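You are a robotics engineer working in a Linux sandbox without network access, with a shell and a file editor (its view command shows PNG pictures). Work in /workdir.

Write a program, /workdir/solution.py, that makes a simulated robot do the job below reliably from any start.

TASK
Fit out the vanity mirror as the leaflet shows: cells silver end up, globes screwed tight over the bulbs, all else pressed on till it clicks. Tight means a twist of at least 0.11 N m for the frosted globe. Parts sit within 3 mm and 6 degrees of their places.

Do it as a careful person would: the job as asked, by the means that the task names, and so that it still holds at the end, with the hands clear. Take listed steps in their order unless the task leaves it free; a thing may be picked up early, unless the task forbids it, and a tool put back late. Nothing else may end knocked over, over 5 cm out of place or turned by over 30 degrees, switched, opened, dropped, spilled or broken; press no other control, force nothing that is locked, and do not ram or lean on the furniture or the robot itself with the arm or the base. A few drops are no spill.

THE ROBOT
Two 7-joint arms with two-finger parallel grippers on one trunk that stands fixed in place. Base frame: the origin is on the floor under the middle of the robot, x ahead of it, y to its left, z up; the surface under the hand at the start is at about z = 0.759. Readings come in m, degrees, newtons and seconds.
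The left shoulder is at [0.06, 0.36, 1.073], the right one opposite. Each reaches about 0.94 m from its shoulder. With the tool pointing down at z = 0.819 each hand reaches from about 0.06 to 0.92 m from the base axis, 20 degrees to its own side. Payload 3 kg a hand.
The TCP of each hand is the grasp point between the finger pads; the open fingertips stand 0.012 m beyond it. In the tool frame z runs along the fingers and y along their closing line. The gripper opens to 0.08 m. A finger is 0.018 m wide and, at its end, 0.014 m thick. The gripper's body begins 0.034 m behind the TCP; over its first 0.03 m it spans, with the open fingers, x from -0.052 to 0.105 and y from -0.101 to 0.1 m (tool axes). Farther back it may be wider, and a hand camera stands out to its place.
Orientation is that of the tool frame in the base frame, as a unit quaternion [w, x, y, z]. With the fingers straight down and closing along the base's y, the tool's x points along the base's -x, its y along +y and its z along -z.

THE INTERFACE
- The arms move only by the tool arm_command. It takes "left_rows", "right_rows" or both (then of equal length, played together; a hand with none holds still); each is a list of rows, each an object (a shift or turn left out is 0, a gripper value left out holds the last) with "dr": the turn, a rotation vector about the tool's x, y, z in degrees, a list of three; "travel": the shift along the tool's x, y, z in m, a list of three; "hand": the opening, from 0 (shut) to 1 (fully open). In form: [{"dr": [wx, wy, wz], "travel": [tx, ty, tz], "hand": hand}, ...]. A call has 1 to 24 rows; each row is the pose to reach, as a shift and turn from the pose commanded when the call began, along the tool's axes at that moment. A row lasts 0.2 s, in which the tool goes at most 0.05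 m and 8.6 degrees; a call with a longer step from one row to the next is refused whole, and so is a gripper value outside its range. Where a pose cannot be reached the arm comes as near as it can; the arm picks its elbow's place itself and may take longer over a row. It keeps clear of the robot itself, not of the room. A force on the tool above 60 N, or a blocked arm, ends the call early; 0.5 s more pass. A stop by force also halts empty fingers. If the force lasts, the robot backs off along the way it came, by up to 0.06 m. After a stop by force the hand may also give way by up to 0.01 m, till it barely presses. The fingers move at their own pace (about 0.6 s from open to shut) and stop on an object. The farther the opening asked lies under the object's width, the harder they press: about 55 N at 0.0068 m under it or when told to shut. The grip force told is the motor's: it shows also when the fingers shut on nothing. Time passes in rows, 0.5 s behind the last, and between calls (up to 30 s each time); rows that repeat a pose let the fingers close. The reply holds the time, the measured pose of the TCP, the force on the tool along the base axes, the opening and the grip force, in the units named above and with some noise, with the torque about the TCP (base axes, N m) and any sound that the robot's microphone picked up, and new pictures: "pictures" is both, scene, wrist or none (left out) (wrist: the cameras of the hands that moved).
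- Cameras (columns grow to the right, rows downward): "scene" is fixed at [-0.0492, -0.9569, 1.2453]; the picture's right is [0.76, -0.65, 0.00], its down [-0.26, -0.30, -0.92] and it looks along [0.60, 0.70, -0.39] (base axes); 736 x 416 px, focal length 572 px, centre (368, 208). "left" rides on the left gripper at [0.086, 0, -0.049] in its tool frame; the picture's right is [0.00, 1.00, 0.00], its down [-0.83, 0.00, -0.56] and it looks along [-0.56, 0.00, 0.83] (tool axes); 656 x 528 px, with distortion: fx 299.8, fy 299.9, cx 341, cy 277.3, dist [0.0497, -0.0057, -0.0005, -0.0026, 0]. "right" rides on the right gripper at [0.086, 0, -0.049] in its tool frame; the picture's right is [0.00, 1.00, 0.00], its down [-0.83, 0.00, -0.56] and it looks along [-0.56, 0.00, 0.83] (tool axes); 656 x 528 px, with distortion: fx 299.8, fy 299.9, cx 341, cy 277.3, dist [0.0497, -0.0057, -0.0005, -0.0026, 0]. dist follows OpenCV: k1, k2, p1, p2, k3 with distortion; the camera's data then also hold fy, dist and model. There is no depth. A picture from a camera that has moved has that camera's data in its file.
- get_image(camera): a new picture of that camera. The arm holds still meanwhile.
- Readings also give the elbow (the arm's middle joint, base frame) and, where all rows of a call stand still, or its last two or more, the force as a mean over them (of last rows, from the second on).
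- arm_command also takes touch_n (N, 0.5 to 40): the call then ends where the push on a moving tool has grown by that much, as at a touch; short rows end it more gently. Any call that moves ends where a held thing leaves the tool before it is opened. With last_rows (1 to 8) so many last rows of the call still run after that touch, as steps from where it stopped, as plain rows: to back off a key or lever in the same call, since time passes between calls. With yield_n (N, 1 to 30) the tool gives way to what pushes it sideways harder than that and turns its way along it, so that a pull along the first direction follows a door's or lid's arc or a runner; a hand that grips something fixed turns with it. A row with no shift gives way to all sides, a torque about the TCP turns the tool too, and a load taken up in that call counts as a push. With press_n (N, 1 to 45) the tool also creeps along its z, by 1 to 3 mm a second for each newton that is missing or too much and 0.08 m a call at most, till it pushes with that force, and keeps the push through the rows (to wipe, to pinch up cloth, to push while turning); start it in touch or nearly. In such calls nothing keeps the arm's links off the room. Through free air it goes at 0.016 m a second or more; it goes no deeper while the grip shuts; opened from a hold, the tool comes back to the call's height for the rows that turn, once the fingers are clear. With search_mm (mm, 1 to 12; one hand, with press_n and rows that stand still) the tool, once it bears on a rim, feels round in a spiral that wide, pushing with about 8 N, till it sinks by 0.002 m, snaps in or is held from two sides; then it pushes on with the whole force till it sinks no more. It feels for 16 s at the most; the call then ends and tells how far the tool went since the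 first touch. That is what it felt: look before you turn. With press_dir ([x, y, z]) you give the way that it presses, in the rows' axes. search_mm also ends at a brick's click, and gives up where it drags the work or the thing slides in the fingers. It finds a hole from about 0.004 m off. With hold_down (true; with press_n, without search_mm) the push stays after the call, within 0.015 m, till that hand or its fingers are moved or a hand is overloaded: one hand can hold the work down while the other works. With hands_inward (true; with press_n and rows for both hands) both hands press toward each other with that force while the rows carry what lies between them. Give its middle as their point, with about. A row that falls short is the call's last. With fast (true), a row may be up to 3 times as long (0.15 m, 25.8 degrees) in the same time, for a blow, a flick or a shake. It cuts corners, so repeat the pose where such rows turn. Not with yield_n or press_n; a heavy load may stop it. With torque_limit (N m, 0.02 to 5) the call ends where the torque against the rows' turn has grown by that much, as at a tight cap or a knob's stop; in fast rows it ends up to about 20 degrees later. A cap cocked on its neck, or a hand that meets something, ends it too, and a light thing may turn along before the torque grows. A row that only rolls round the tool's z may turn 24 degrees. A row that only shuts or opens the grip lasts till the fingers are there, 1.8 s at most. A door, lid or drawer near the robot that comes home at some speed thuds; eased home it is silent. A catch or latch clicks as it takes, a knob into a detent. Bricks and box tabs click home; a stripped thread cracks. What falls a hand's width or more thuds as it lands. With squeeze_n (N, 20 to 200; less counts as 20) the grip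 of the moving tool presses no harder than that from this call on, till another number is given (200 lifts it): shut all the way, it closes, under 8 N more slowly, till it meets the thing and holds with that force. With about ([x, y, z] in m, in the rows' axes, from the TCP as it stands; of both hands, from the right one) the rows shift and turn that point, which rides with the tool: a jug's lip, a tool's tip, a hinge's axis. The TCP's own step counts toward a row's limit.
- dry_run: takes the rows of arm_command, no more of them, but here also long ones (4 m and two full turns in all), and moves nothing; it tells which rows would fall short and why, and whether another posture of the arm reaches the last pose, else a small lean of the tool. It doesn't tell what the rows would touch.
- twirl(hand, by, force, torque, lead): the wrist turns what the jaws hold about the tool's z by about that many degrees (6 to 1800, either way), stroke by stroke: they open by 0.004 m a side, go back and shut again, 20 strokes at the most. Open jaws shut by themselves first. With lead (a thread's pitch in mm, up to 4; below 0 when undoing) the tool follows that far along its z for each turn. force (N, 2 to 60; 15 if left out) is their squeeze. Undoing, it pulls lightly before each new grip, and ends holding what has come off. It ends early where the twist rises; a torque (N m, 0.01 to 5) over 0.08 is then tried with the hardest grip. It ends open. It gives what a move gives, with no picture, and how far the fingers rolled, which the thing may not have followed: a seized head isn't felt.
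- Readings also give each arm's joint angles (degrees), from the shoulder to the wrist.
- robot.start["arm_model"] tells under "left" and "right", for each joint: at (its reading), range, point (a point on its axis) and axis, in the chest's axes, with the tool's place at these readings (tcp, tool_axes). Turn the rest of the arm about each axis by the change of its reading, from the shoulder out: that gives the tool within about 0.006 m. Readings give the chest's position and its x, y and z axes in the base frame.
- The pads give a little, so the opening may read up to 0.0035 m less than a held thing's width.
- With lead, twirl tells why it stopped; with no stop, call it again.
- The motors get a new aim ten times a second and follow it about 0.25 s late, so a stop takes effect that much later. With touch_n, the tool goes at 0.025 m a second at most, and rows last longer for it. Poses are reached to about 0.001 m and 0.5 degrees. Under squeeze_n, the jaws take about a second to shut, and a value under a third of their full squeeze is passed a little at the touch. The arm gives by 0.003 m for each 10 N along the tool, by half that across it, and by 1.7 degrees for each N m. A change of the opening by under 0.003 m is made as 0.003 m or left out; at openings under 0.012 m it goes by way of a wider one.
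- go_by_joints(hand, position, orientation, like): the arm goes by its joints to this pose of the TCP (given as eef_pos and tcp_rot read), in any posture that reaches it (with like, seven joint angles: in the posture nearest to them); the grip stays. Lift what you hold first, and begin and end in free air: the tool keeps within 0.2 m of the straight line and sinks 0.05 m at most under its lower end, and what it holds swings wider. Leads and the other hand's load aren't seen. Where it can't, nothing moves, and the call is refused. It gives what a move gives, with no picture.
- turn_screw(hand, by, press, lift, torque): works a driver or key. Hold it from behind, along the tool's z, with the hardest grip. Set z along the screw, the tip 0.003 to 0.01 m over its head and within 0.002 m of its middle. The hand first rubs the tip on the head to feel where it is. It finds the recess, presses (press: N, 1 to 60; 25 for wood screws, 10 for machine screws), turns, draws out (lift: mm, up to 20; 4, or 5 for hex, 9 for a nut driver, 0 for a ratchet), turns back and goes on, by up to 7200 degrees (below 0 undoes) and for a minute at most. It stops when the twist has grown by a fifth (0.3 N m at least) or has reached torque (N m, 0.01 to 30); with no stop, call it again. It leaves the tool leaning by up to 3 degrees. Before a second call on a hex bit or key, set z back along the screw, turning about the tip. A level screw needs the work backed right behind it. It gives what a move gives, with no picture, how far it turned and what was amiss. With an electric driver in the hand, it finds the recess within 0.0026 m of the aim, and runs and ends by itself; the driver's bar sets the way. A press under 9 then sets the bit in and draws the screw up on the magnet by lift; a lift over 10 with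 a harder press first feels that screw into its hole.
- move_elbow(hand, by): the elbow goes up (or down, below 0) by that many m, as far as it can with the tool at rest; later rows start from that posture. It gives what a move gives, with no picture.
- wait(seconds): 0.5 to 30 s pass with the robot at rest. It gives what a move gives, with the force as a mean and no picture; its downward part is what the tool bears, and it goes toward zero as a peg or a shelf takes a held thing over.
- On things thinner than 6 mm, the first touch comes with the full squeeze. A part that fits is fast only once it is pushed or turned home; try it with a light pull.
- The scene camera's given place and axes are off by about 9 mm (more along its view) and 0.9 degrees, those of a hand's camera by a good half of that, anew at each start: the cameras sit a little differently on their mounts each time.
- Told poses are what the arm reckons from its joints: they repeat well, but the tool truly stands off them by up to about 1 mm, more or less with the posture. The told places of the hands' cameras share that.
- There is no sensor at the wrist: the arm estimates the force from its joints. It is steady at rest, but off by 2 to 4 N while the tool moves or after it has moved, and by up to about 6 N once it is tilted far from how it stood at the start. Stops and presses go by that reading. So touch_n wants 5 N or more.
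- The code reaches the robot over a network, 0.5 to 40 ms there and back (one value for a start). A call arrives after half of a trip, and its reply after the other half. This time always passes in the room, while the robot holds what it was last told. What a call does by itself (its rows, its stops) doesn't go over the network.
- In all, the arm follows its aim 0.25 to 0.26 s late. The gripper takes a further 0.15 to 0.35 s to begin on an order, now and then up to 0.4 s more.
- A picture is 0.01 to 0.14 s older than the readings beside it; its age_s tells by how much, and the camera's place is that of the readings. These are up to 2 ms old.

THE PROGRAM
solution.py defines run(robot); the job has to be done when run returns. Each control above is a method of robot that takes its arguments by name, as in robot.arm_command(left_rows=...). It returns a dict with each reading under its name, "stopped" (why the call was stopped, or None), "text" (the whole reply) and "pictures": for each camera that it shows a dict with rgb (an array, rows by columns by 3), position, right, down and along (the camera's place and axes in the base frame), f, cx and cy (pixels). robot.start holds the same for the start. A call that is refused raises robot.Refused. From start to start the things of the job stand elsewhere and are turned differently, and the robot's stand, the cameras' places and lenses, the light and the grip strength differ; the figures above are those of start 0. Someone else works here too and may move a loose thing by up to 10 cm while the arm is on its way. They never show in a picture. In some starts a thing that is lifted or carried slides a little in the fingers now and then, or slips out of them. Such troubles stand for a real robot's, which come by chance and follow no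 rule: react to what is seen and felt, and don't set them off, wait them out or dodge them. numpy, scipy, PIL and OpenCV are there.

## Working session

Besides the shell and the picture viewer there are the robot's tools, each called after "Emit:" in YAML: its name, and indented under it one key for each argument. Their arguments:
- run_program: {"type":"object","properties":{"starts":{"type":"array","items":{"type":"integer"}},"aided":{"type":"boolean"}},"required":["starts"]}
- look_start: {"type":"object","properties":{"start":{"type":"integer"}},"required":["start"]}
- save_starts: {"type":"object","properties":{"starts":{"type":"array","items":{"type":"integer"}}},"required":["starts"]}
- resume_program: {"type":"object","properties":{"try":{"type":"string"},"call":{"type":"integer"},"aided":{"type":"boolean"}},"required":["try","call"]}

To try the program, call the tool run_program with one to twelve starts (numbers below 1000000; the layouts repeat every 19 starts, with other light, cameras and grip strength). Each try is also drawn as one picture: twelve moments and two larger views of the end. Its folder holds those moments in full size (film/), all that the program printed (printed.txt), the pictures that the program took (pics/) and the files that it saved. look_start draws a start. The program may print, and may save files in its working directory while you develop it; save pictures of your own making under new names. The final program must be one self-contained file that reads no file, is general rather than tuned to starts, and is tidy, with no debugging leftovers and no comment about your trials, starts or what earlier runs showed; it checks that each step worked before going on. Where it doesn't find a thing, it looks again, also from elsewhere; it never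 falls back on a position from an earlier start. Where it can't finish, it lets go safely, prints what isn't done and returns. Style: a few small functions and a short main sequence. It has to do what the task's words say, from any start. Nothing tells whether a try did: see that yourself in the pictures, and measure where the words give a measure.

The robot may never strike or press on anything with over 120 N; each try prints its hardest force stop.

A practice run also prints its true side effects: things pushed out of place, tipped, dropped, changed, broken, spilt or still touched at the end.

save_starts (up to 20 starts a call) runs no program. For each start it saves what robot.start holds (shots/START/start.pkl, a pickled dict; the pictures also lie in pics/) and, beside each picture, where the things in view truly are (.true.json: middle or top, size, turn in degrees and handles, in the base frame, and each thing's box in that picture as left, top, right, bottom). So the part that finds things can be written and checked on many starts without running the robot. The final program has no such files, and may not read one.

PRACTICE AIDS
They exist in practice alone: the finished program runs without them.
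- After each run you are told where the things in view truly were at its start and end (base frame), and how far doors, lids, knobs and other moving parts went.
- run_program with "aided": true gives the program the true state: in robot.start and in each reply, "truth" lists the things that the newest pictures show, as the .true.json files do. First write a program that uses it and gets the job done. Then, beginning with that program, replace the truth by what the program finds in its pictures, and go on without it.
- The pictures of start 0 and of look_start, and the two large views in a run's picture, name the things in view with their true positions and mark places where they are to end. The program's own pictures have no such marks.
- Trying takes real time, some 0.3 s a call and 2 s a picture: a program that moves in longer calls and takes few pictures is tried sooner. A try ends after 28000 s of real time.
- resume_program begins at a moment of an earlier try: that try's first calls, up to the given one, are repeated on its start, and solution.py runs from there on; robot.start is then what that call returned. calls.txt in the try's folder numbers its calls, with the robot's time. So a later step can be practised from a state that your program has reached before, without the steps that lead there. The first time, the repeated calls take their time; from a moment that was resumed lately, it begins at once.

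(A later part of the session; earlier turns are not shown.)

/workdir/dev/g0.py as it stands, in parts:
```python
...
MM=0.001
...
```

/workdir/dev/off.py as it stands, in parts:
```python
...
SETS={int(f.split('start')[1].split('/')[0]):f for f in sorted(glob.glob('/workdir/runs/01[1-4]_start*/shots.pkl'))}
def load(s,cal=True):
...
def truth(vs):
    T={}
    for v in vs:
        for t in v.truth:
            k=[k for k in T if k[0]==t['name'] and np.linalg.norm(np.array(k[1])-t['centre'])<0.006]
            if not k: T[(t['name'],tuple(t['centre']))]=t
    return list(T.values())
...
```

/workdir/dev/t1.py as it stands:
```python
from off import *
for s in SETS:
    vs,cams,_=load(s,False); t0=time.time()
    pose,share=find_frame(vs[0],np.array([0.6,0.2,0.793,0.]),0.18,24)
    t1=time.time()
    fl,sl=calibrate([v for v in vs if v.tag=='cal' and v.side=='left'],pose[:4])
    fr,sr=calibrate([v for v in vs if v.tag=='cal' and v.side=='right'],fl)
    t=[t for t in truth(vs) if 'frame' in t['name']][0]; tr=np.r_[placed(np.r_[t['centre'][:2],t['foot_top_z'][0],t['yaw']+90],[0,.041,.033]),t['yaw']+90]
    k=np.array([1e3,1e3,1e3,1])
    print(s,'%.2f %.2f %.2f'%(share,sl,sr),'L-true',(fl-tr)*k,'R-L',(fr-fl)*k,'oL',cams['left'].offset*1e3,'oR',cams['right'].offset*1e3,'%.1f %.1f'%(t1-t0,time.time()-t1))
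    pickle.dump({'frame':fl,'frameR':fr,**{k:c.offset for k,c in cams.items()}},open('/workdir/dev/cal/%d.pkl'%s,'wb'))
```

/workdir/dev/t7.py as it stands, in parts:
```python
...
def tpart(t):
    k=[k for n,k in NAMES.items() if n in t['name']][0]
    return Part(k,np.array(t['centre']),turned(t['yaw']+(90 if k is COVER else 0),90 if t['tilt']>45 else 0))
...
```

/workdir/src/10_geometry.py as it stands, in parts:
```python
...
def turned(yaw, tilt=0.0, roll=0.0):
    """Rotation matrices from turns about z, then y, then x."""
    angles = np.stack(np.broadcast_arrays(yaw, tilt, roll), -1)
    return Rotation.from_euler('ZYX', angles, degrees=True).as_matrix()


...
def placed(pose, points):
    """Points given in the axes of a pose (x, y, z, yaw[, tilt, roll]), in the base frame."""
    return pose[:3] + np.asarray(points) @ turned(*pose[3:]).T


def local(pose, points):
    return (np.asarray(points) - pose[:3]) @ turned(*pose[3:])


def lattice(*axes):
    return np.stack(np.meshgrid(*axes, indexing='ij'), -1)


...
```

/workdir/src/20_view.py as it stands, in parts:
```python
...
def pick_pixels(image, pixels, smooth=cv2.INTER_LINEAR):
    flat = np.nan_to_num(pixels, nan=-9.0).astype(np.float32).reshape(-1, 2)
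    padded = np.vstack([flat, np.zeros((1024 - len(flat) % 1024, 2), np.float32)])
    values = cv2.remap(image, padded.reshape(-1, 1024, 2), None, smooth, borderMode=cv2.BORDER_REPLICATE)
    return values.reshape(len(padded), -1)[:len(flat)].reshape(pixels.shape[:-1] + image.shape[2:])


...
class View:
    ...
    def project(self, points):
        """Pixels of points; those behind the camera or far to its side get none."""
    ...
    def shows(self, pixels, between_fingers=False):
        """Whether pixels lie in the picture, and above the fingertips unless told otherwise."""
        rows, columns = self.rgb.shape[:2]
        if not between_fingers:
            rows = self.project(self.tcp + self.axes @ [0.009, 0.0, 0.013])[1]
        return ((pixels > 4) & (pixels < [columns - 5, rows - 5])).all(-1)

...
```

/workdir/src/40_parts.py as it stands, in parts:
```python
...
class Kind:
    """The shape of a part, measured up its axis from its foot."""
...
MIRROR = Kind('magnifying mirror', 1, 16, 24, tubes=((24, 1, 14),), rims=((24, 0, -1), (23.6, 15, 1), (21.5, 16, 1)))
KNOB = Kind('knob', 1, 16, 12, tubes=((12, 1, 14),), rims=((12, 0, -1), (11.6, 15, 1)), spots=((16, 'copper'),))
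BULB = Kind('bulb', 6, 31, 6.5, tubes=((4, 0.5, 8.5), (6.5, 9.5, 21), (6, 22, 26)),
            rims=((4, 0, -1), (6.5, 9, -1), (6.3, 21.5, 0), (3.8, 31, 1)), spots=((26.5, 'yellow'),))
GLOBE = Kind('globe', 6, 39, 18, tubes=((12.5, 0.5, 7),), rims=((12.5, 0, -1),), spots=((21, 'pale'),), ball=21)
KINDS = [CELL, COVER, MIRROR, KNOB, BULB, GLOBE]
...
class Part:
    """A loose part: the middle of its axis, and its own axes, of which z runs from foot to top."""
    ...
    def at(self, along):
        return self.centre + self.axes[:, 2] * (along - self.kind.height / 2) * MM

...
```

View /workdir/v/a.png

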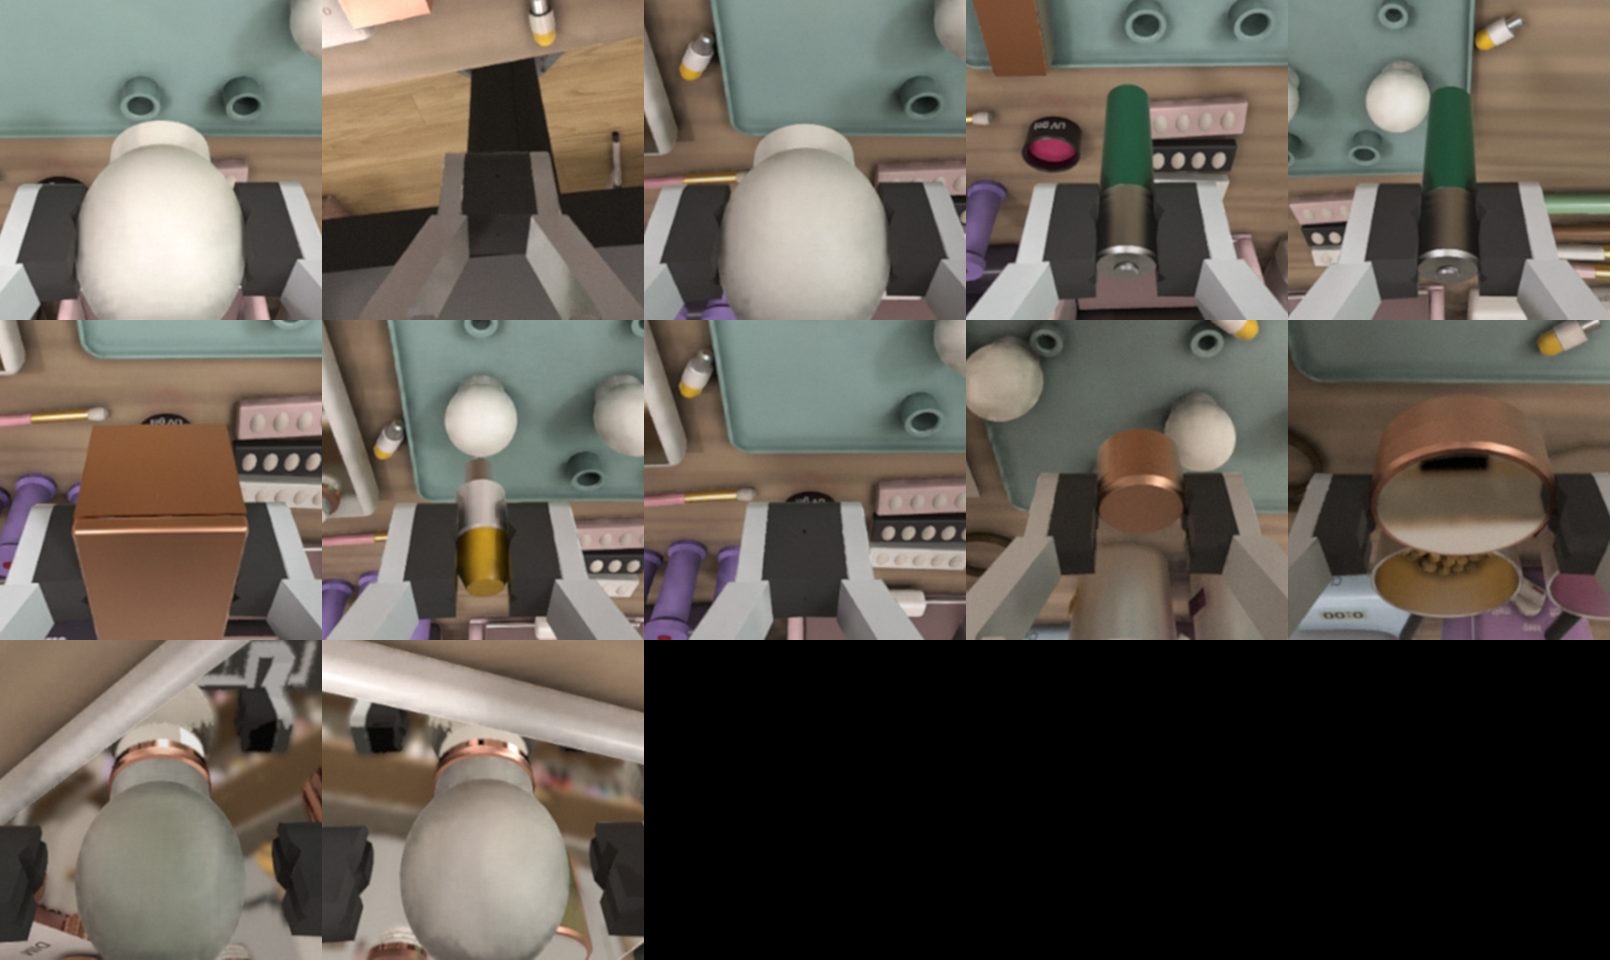

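```bash
cd /workdir && python - <<'E'
s=open('src/40_parts.py').read()
s=s.replace("""rims=((4, 0, -1), (6.5, 9, -1), (6.3, 21.5, 0), (3.8, 31, 1))""","""rims=((3.9, 0.4, -1), (6.5, 9.2, -1), (6.3, 21.1, 0), (3.8, 30.7, 1))""")
s=s.replace("GLOBE = Kind('globe', 6, 39, 18, tubes=((12.5, 0.5, 7),), rims=((12.5, 0, -1),), spots=((21, 'pale'),), ball=21)","GLOBE = Kind('globe', 6, 39, 18.9, tubes=((13.5, 1, 6),), rims=((13.5, 0.4, -1),), spots=((21, 'pale'),), ball=20.8)")
s=s.replace("rims=((12, 0, -1), (11.6, 15, 1))","rims=((12, 0, -1), (11.8, 14.5, 1))")
open('src/40_parts.py','w').write(s)
E
cat > dev/t9.py <<'E'
from t7 import *
from collections import defaultdict
D=defaultdict(list)
for s in SETS:
    vs,cams,fr=load(s)
    for side in cams:
        W=[]
        for v in vs:
            if v.side==side and v.tag=='cal':
                u=v.project(placed(fr,lattice(np.linspace(-80,80,17),[-145,-105],[-10]).reshape(-1,3)*MM)); W.append(np.median(pick_pixels(v.rgb,u)[v.shows(u)],0))
        cams[side].white=np.nanmedian(W,0)
        if s in(20,24,19): print(s,side,np.array(W).round().tolist())
        D['white'].append(cams[side].white/255)
    def col(p,side):
        V=sorted([v for v in vs if v.side==side and v.tag in('tray',) and v.shows(v.project(p))],key=lambda v:np.linalg.norm((v.eye-p)[:2]))
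        return np.median([pick_pixels(v.rgb,v.project(p+np.random.randn(9,3)*[.001,.001,0])).mean(0)/v.camera.white for v in V],0) if V else None
    for t in truth(vs):
        if 'frame' in t['name']: continue
        p=tpart(t); side='left' if local(fr,p.centre)[1]>0 else 'right'
        if p.kind is BULB:
            c=[col(Part(BULB,p.centre,turned(t['yaw']+k,90)).at(26.5),side) for k in (0,90,180,270)]; c=[x for x in c if x is not None]
            if c: D['yellow'].append(min(c,key=lambda c:c[2]/c[1]))
        c=col(p.at({'cell':49,'bulb':15,'globe':21}.get(p.kind.name,p.kind.height)),side)
        if c is not None: D[p.kind.name].append(c)
    for side,pt in (('left',[-115,200]),('right',[-120,-200]),('left',[0,440])): D['table'].append(col(placed(fr,np.r_[pt,-33]*MM),side))
    for side,pt in (('left',[-38,305]),('right',[-20,-400])): D['tray'].append(col(placed(fr,np.r_[pt,-28]*MM),side))
for k,c in D.items():
    c=np.array(c); f=np.c_[c.mean(1),c[:,0]/c[:,1],c[:,2]/c[:,1]]; print('%-18s'%k,len(c),'L',np.percentile(f[:,0],[0,5,50,95,100]),'r/g',np.percentile(f[:,1],[0,5,50,95,100]),'b/g',np.percentile(f[:,2],[0,5,50,95,100]))
E
cd dev; python t9.py 2>&1 | grep -v -i warn
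```

```text
20 left [[251.0, 226.0, 201.0], [248.0, 224.0, 199.0], [227.0, 201.0, 179.0], [249.0, 223.0, 199.0], [247.0, 222.0, 196.0]]
20 right [[210.0, 203.0, 190.0], [202.0, 195.0, 184.0], [177.0, 170.0, 159.0], [178.0, 172.0, 160.0]]
24 left [[165.0, 155.0, 146.0], [178.0, 167.0, 158.0], [165.0, 154.0, 145.0], [167.0, 155.0, 147.0], [185.0, 173.0, 163.0]]
24 right [[177.0, 159.0, 148.0], [170.0, 152.0, 142.0], [174.0, 155.0, 145.0], [190.0, 170.0, 159.0]]
19 left [[196.0, 186.0, 183.0], [211.0, 200.0, 198.0], [202.0, 191.0, 189.0], [198.0, 188.0, 185.0], [218.0, 207.0, 203.0]]
19 right [[198.0, 193.0, 180.0], [197.0, 193.0, 181.0], [197.0, 193.0, 181.0], [192.0, 187.0, 174.0]]
Traceback (most recent call last):
  File "/workdir/dev/t9.py", line 19, in <module>
    p=tpart(t); side='left' if local(fr,p.centre)[1]>0 else 'right'
  File "/workdir/dev/t7.py", line 4, in tpart
    k=[k for n,k in NAMES.items() if n in t['name']][0]
      ~~~~~~~~~~~~~~~~~~~~~~~~~~~~~~~~~~~~~~~~~~~~~~^^^
IndexError: list index out of range
```

```bash
cd /workdir; ls src dev runs; cat src/00_head.py src/10_geometry.py src/20_view.py
```

```text
dev:
base0.py
base1.py
cal
e1.py
e2.py
e3.py
e4.py
e5.py
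e6.py
e7.py
g0.py
geo.py
k1.py
kin.py
lay.py
m0.pkl
m1.pkl
m1.py
m2.py
m3.py
off.py
t1.py
t2.py
t3.py
t4.py
t5.py
t6.py
t7.py
t8.py
t9.py

runs:
002_start9
003_start0
004_start0
005_start0
006_start0
007_start0
008_start0
009_start0
010_start0
011_start20
011_start24
012_start19
012_start21
012_start22
012_start25
012_start26
012_start27
012_start28
012_start29
012_start42
013_start30
013_start31
013_start32
013_start33
013_start34
013_start35
013_start36
013_start37

src:
00_head.py
10_geometry.py
20_view.py
30_frame.py
40_parts.py
"""Fits out the vanity mirror: cells, cover, magnifying mirror, knob, bulbs, globes.

The left hand fits every part. The right hand brings what lies out of the left one's reach
and holds lying parts up for it. Both hand cameras are calibrated on the frame first.
Lengths are in metres and angles in degrees; tables of shapes are in millimetres.
"""
import itertools
from dataclasses import dataclass, field

import cv2
import numpy as np
from scipy import ndimage
from scipy.optimize import least_squares
from scipy.spatial.transform import Rotation

MM = 0.001
UP = np.array([0.0, 0.0, 1.0])


class Trouble(Exception):
    """A step did not work; the text says how."""


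# ---------------------------------------------------------------- geometry

def unit(vectors):
    return vectors / np.maximum(np.linalg.norm(vectors, axis=-1, keepdims=True), 1e-12)


def turned(yaw, tilt=0.0, roll=0.0):
    """Rotation matrices from turns about z, then y, then x."""
    angles = np.stack(np.broadcast_arrays(yaw, tilt, roll), -1)
    return Rotation.from_euler('ZYX', angles, degrees=True).as_matrix()


def attitude(angles):
    """The tool's axes. At zero it points down, with its camera on the robot's side."""
    return turned(*np.asarray(angles, float).T) * [-1.0, 1.0, -1.0]


def heading(vector):
    return np.degrees(np.arctan2(vector[1], vector[0]))


def placed(pose, points):
    """Points given in the axes of a pose (x, y, z, yaw[, tilt, roll]), in the base frame."""
    return pose[:3] + np.asarray(points) @ turned(*pose[3:]).T


def local(pose, points):
    return (np.asarray(points) - pose[:3]) @ turned(*pose[3:])


def lattice(*axes):
    return np.stack(np.meshgrid(*axes, indexing='ij'), -1)


def circle(centre, radius, count=24):
    """Points on a level circle with their tangents, as rows of six numbers."""
    angle = np.arange(count) * 2 * np.pi / count
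    out = np.stack([np.cos(angle), np.sin(angle), 0 * angle], 1)
    return np.hstack([(centre + radius * out) * MM, np.cross(UP, out)])


def segment(start, end, step=6.0):
    start, end = np.array(start, float), np.array(end, float)
    count = max(2, round(np.linalg.norm(end - start) / step))
    share = (np.arange(count)[:, None] + 0.5) / count
    return np.hstack([(start + share * (end - start)) * MM, np.tile(unit(end - start), (count, 1))])


def rectangle(x0, x1, y0, y1, z, step=6.0):
    corners = [(x0, y0, z), (x1, y0, z), (x1, y1, z), (x0, y1, z)]
    return np.vstack([segment(corners[i - 1], corners[i], step) for i in range(4)])


def moved(outline, pose):
    return np.hstack([placed(pose, outline[:, :3]), outline[:, 3:] @ turned(*pose[3:]).T])


# ---------------------------------------------------------------- pictures

@dataclass
class Camera:
    """How far a hand camera sits off its told place, and the colour it gives to white."""
    offset: np.ndarray = field(default_factory=lambda: np.zeros(6))
    white: np.ndarray = field(default_factory=lambda: np.full(3, 200.0))


def pick_pixels(image, pixels, smooth=cv2.INTER_LINEAR):
    flat = np.nan_to_num(pixels, nan=-9.0).astype(np.float32).reshape(-1, 2)
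    padded = np.vstack([flat, np.zeros((1024 - len(flat) % 1024, 2), np.float32)])
    values = cv2.remap(image, padded.reshape(-1, 1024, 2), None, smooth, borderMode=cv2.BORDER_REPLICATE)
    return values.reshape(len(padded), -1)[:len(flat)].reshape(pixels.shape[:-1] + image.shape[2:])


def edge_field(image, blur):
    """Per pixel the direction of its edge, at twice the angle, with a length up to one."""
    image = cv2.GaussianBlur(image, (0, 0), 0.8)
    gx, gy = cv2.Sobel(image, -1, 1, 0) / 8, cv2.Sobel(image, -1, 0, 1) / 8
    doubled = np.dstack([(gy * gy - gx * gx).sum(2), -(2 * gx * gy).sum(2)])
    doubled /= np.linalg.norm(doubled, axis=2, keepdims=True) + 40
    return cv2.GaussianBlur(doubled, (0, 0), blur)


def doubled_angle(directions):
    x, y = np.moveaxis(unit(directions[..., :2]), -1, 0)
    return np.stack([x * x - y * y, 2 * x * y], -1)


class View:
    """One picture of a hand camera, with the pose of the tool when it was taken."""

    def __init__(self, camera, picture, tcp, axes, opening):
        self.camera, self.picture, self.tcp, self.axes, self.opening = camera, picture, tcp, axes, opening
        self.rgb = cv2.GaussianBlur(picture['rgb'].astype(np.float32), (0, 0), 0.6)
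        told = np.stack([picture['right'], picture['down'], picture['along']], 1)
        self.told = Rotation.from_matrix(told).as_matrix()

    @property
    def eye(self):
        return self.picture['position'] + self.told @ self.camera.offset[:3]

    def project(self, points):
        """Pixels of points; those behind the camera or far to its side get none."""
        axes = self.told @ Rotation.from_rotvec(self.camera.offset[3:]).as_matrix()
        x, y, depth = np.moveaxis((points - self.eye) @ axes, -1, 0)
        depth = np.where(2 * depth > np.hypot(x, y), depth, np.nan)
        x, y, lens = x / depth, y / depth, self.picture
        k1, k2, p1, p2, k3 = lens['dist']
        r2 = x * x + y * y
        gain = 1 + r2 * (k1 + r2 * (k2 + r2 * k3))
        u = x * gain + 2 * p1 * x * y + p2 * (r2 + 2 * x * x)
        v = y * gain + 2 * p2 * x * y + p1 * (r2 + 2 * y * y)
        return np.stack([lens['cx'] + lens['f'] * u, lens['cy'] + lens['fy'] * v], -1)

    def shows(self, pixels, between_fingers=False):
        """Whether pixels lie in the picture, and above the fingertips unless told otherwise."""
        rows, columns = self.rgb.shape[:2]
        if not between_fingers:
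            rows = self.project(self.tcp + self.axes @ [0.009, 0.0, 0.013])[1]
        return ((pixels > 4) & (pixels < [columns - 5, rows - 5])).all(-1)

    def trace(self, outline):
        """The pixels of an outline and its directions there."""
        pixels = self.project(outline[..., :3])
        return pixels, unit(self.project(outline[..., :3] + 0.1 * MM * outline[..., 3:]) - pixels)

    def edges(self, outline, reach):
        """For each point of an outline: its pixel, its normal, and how far along that the edge lies."""
        pixels, along = self.trace(outline)
        normal = along[:, ::-1] * [1, -1]
        steps = np.arange(-reach - 1, reach + 1.01, 0.25)
        line = pixels[:, None] + normal[:, None] * steps[:, None]
        profile = sum(pick_pixels(self.rgb, line + side * along[:, None], cv2.INTER_CUBIC) for side in (-1, 0, 1))
        slope, steps = np.linalg.norm(profile[:, 4:] - profile[:, :-4], axis=2) / 3, steps[3:-3]
        before, here, after = slope[:, :-2], slope[:, 1:-1], slope[:, 2:]
        merit = (here >= before) * (here > after) * (here > 4) * here * np.exp(-(steps / reach) ** 2)
        best = np.arange(len(merit)), merit.argmax(1)
        bend = np.minimum(before[best] - 2 * here[best] + after[best], -1e-6)
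        offset = steps[best[1]] + 0.125 * (before[best] - after[best]) / bend
        return pixels, normal, np.where(merit[best] > 0, offset, np.nan)


def fit(model, guess, slack, reaches, between_fingers=False):
    """Adjusts numbers until the outlines made from them lie on the pictures' edges.

    model(numbers) lists (view, outline, which points show); slack is how far each number
    may be off its guess. Returns the numbers and the share of points that lie on an edge.
    """
    guess, slack = np.array(guess, float), np.array(slack, float)
    numbers, free = guess.copy(), np.flatnonzero(slack)
    for reach in reaches:
        outlines = model(numbers)
        found = [view.edges(outline, reach) for view, outline, _ in outlines]
        pixels, normal, offset = (np.concatenate(column) for column in zip(*found))
        shown = np.concatenate([visible & view.shows(seen[0], between_fingers)
                                for (view, _, visible), seen in zip(outlines, found)])
        used = shown & np.isfinite(offset)
        nudged = []
        for i in free:
            trial = numbers + 0.01 * slack[i] * (np.arange(len(guess)) == i)
            there = np.concatenate([view.project(outline[:, :3]) for view, outline, _ in model(trial)])
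            nudged.append(100 * ((there - pixels) * normal).sum(1)[used])
        slopes, miss = np.nan_to_num(np.array(nudged).T), offset[used]
        for _ in range(5):
            weighted = slopes.T / (1 + (miss / max(reach / 4, 0.4)) ** 2)
            step = np.linalg.solve(weighted @ slopes + np.eye(len(free)),
                                   weighted @ offset[used] - (numbers - guess)[free] / slack[free])
            miss = offset[used] - slopes @ step
        numbers[free] += step * slack[free]
    return numbers, (np.abs(miss) < 0.8).sum() / max(shown.sum(), 20)


def match(view, outline, pose, span, turns, lifts=(0.0,), pitch=1.5 * MM):
    """Slides and turns a flat outline round a pose; returns the pose where it meets most edges."""
    half, shift = int(np.linalg.norm(outline[:, :2], axis=1).max() / pitch) + 20, int(span / pitch)
    steps = np.arange(-half - shift, half + shift + 1) * pitch
    best = (-np.inf, pose)
    for lift in lifts:
        pixels = view.project(pose[:3] + lattice(steps, steps, [lift])[:, :, 0].transpose(1, 0, 2))
        edges = edge_field(pick_pixels(view.rgb, pixels), 1.2) * view.shows(pixels)[..., None]
        for turn in turns:
            trial = pose + [0, 0, lift, turn]
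            lines = moved(outline, trial)
            rays = lines[:, :3] - view.eye
            flat = view.eye + rays * (trial[2] - view.eye[2]) / rays[:, 2:]
            column, row = np.clip(np.round((flat - trial[:3])[:, :2] / pitch) + half, 0, 2 * half).astype(int).T
            pattern = np.zeros((2 * half + 1, 2 * half + 1, 2), np.float32)
            pattern[row, column] = doubled_angle(lines[:, 3:])
            _, score, _, at = cv2.minMaxLoc(cv2.matchTemplate(edges, pattern, cv2.TM_CCORR))
            if score > best[0]:
                best = (score, trial + [(at[0] - shift) * pitch, (at[1] - shift) * pitch, 0, 0])
    return best[1]
```

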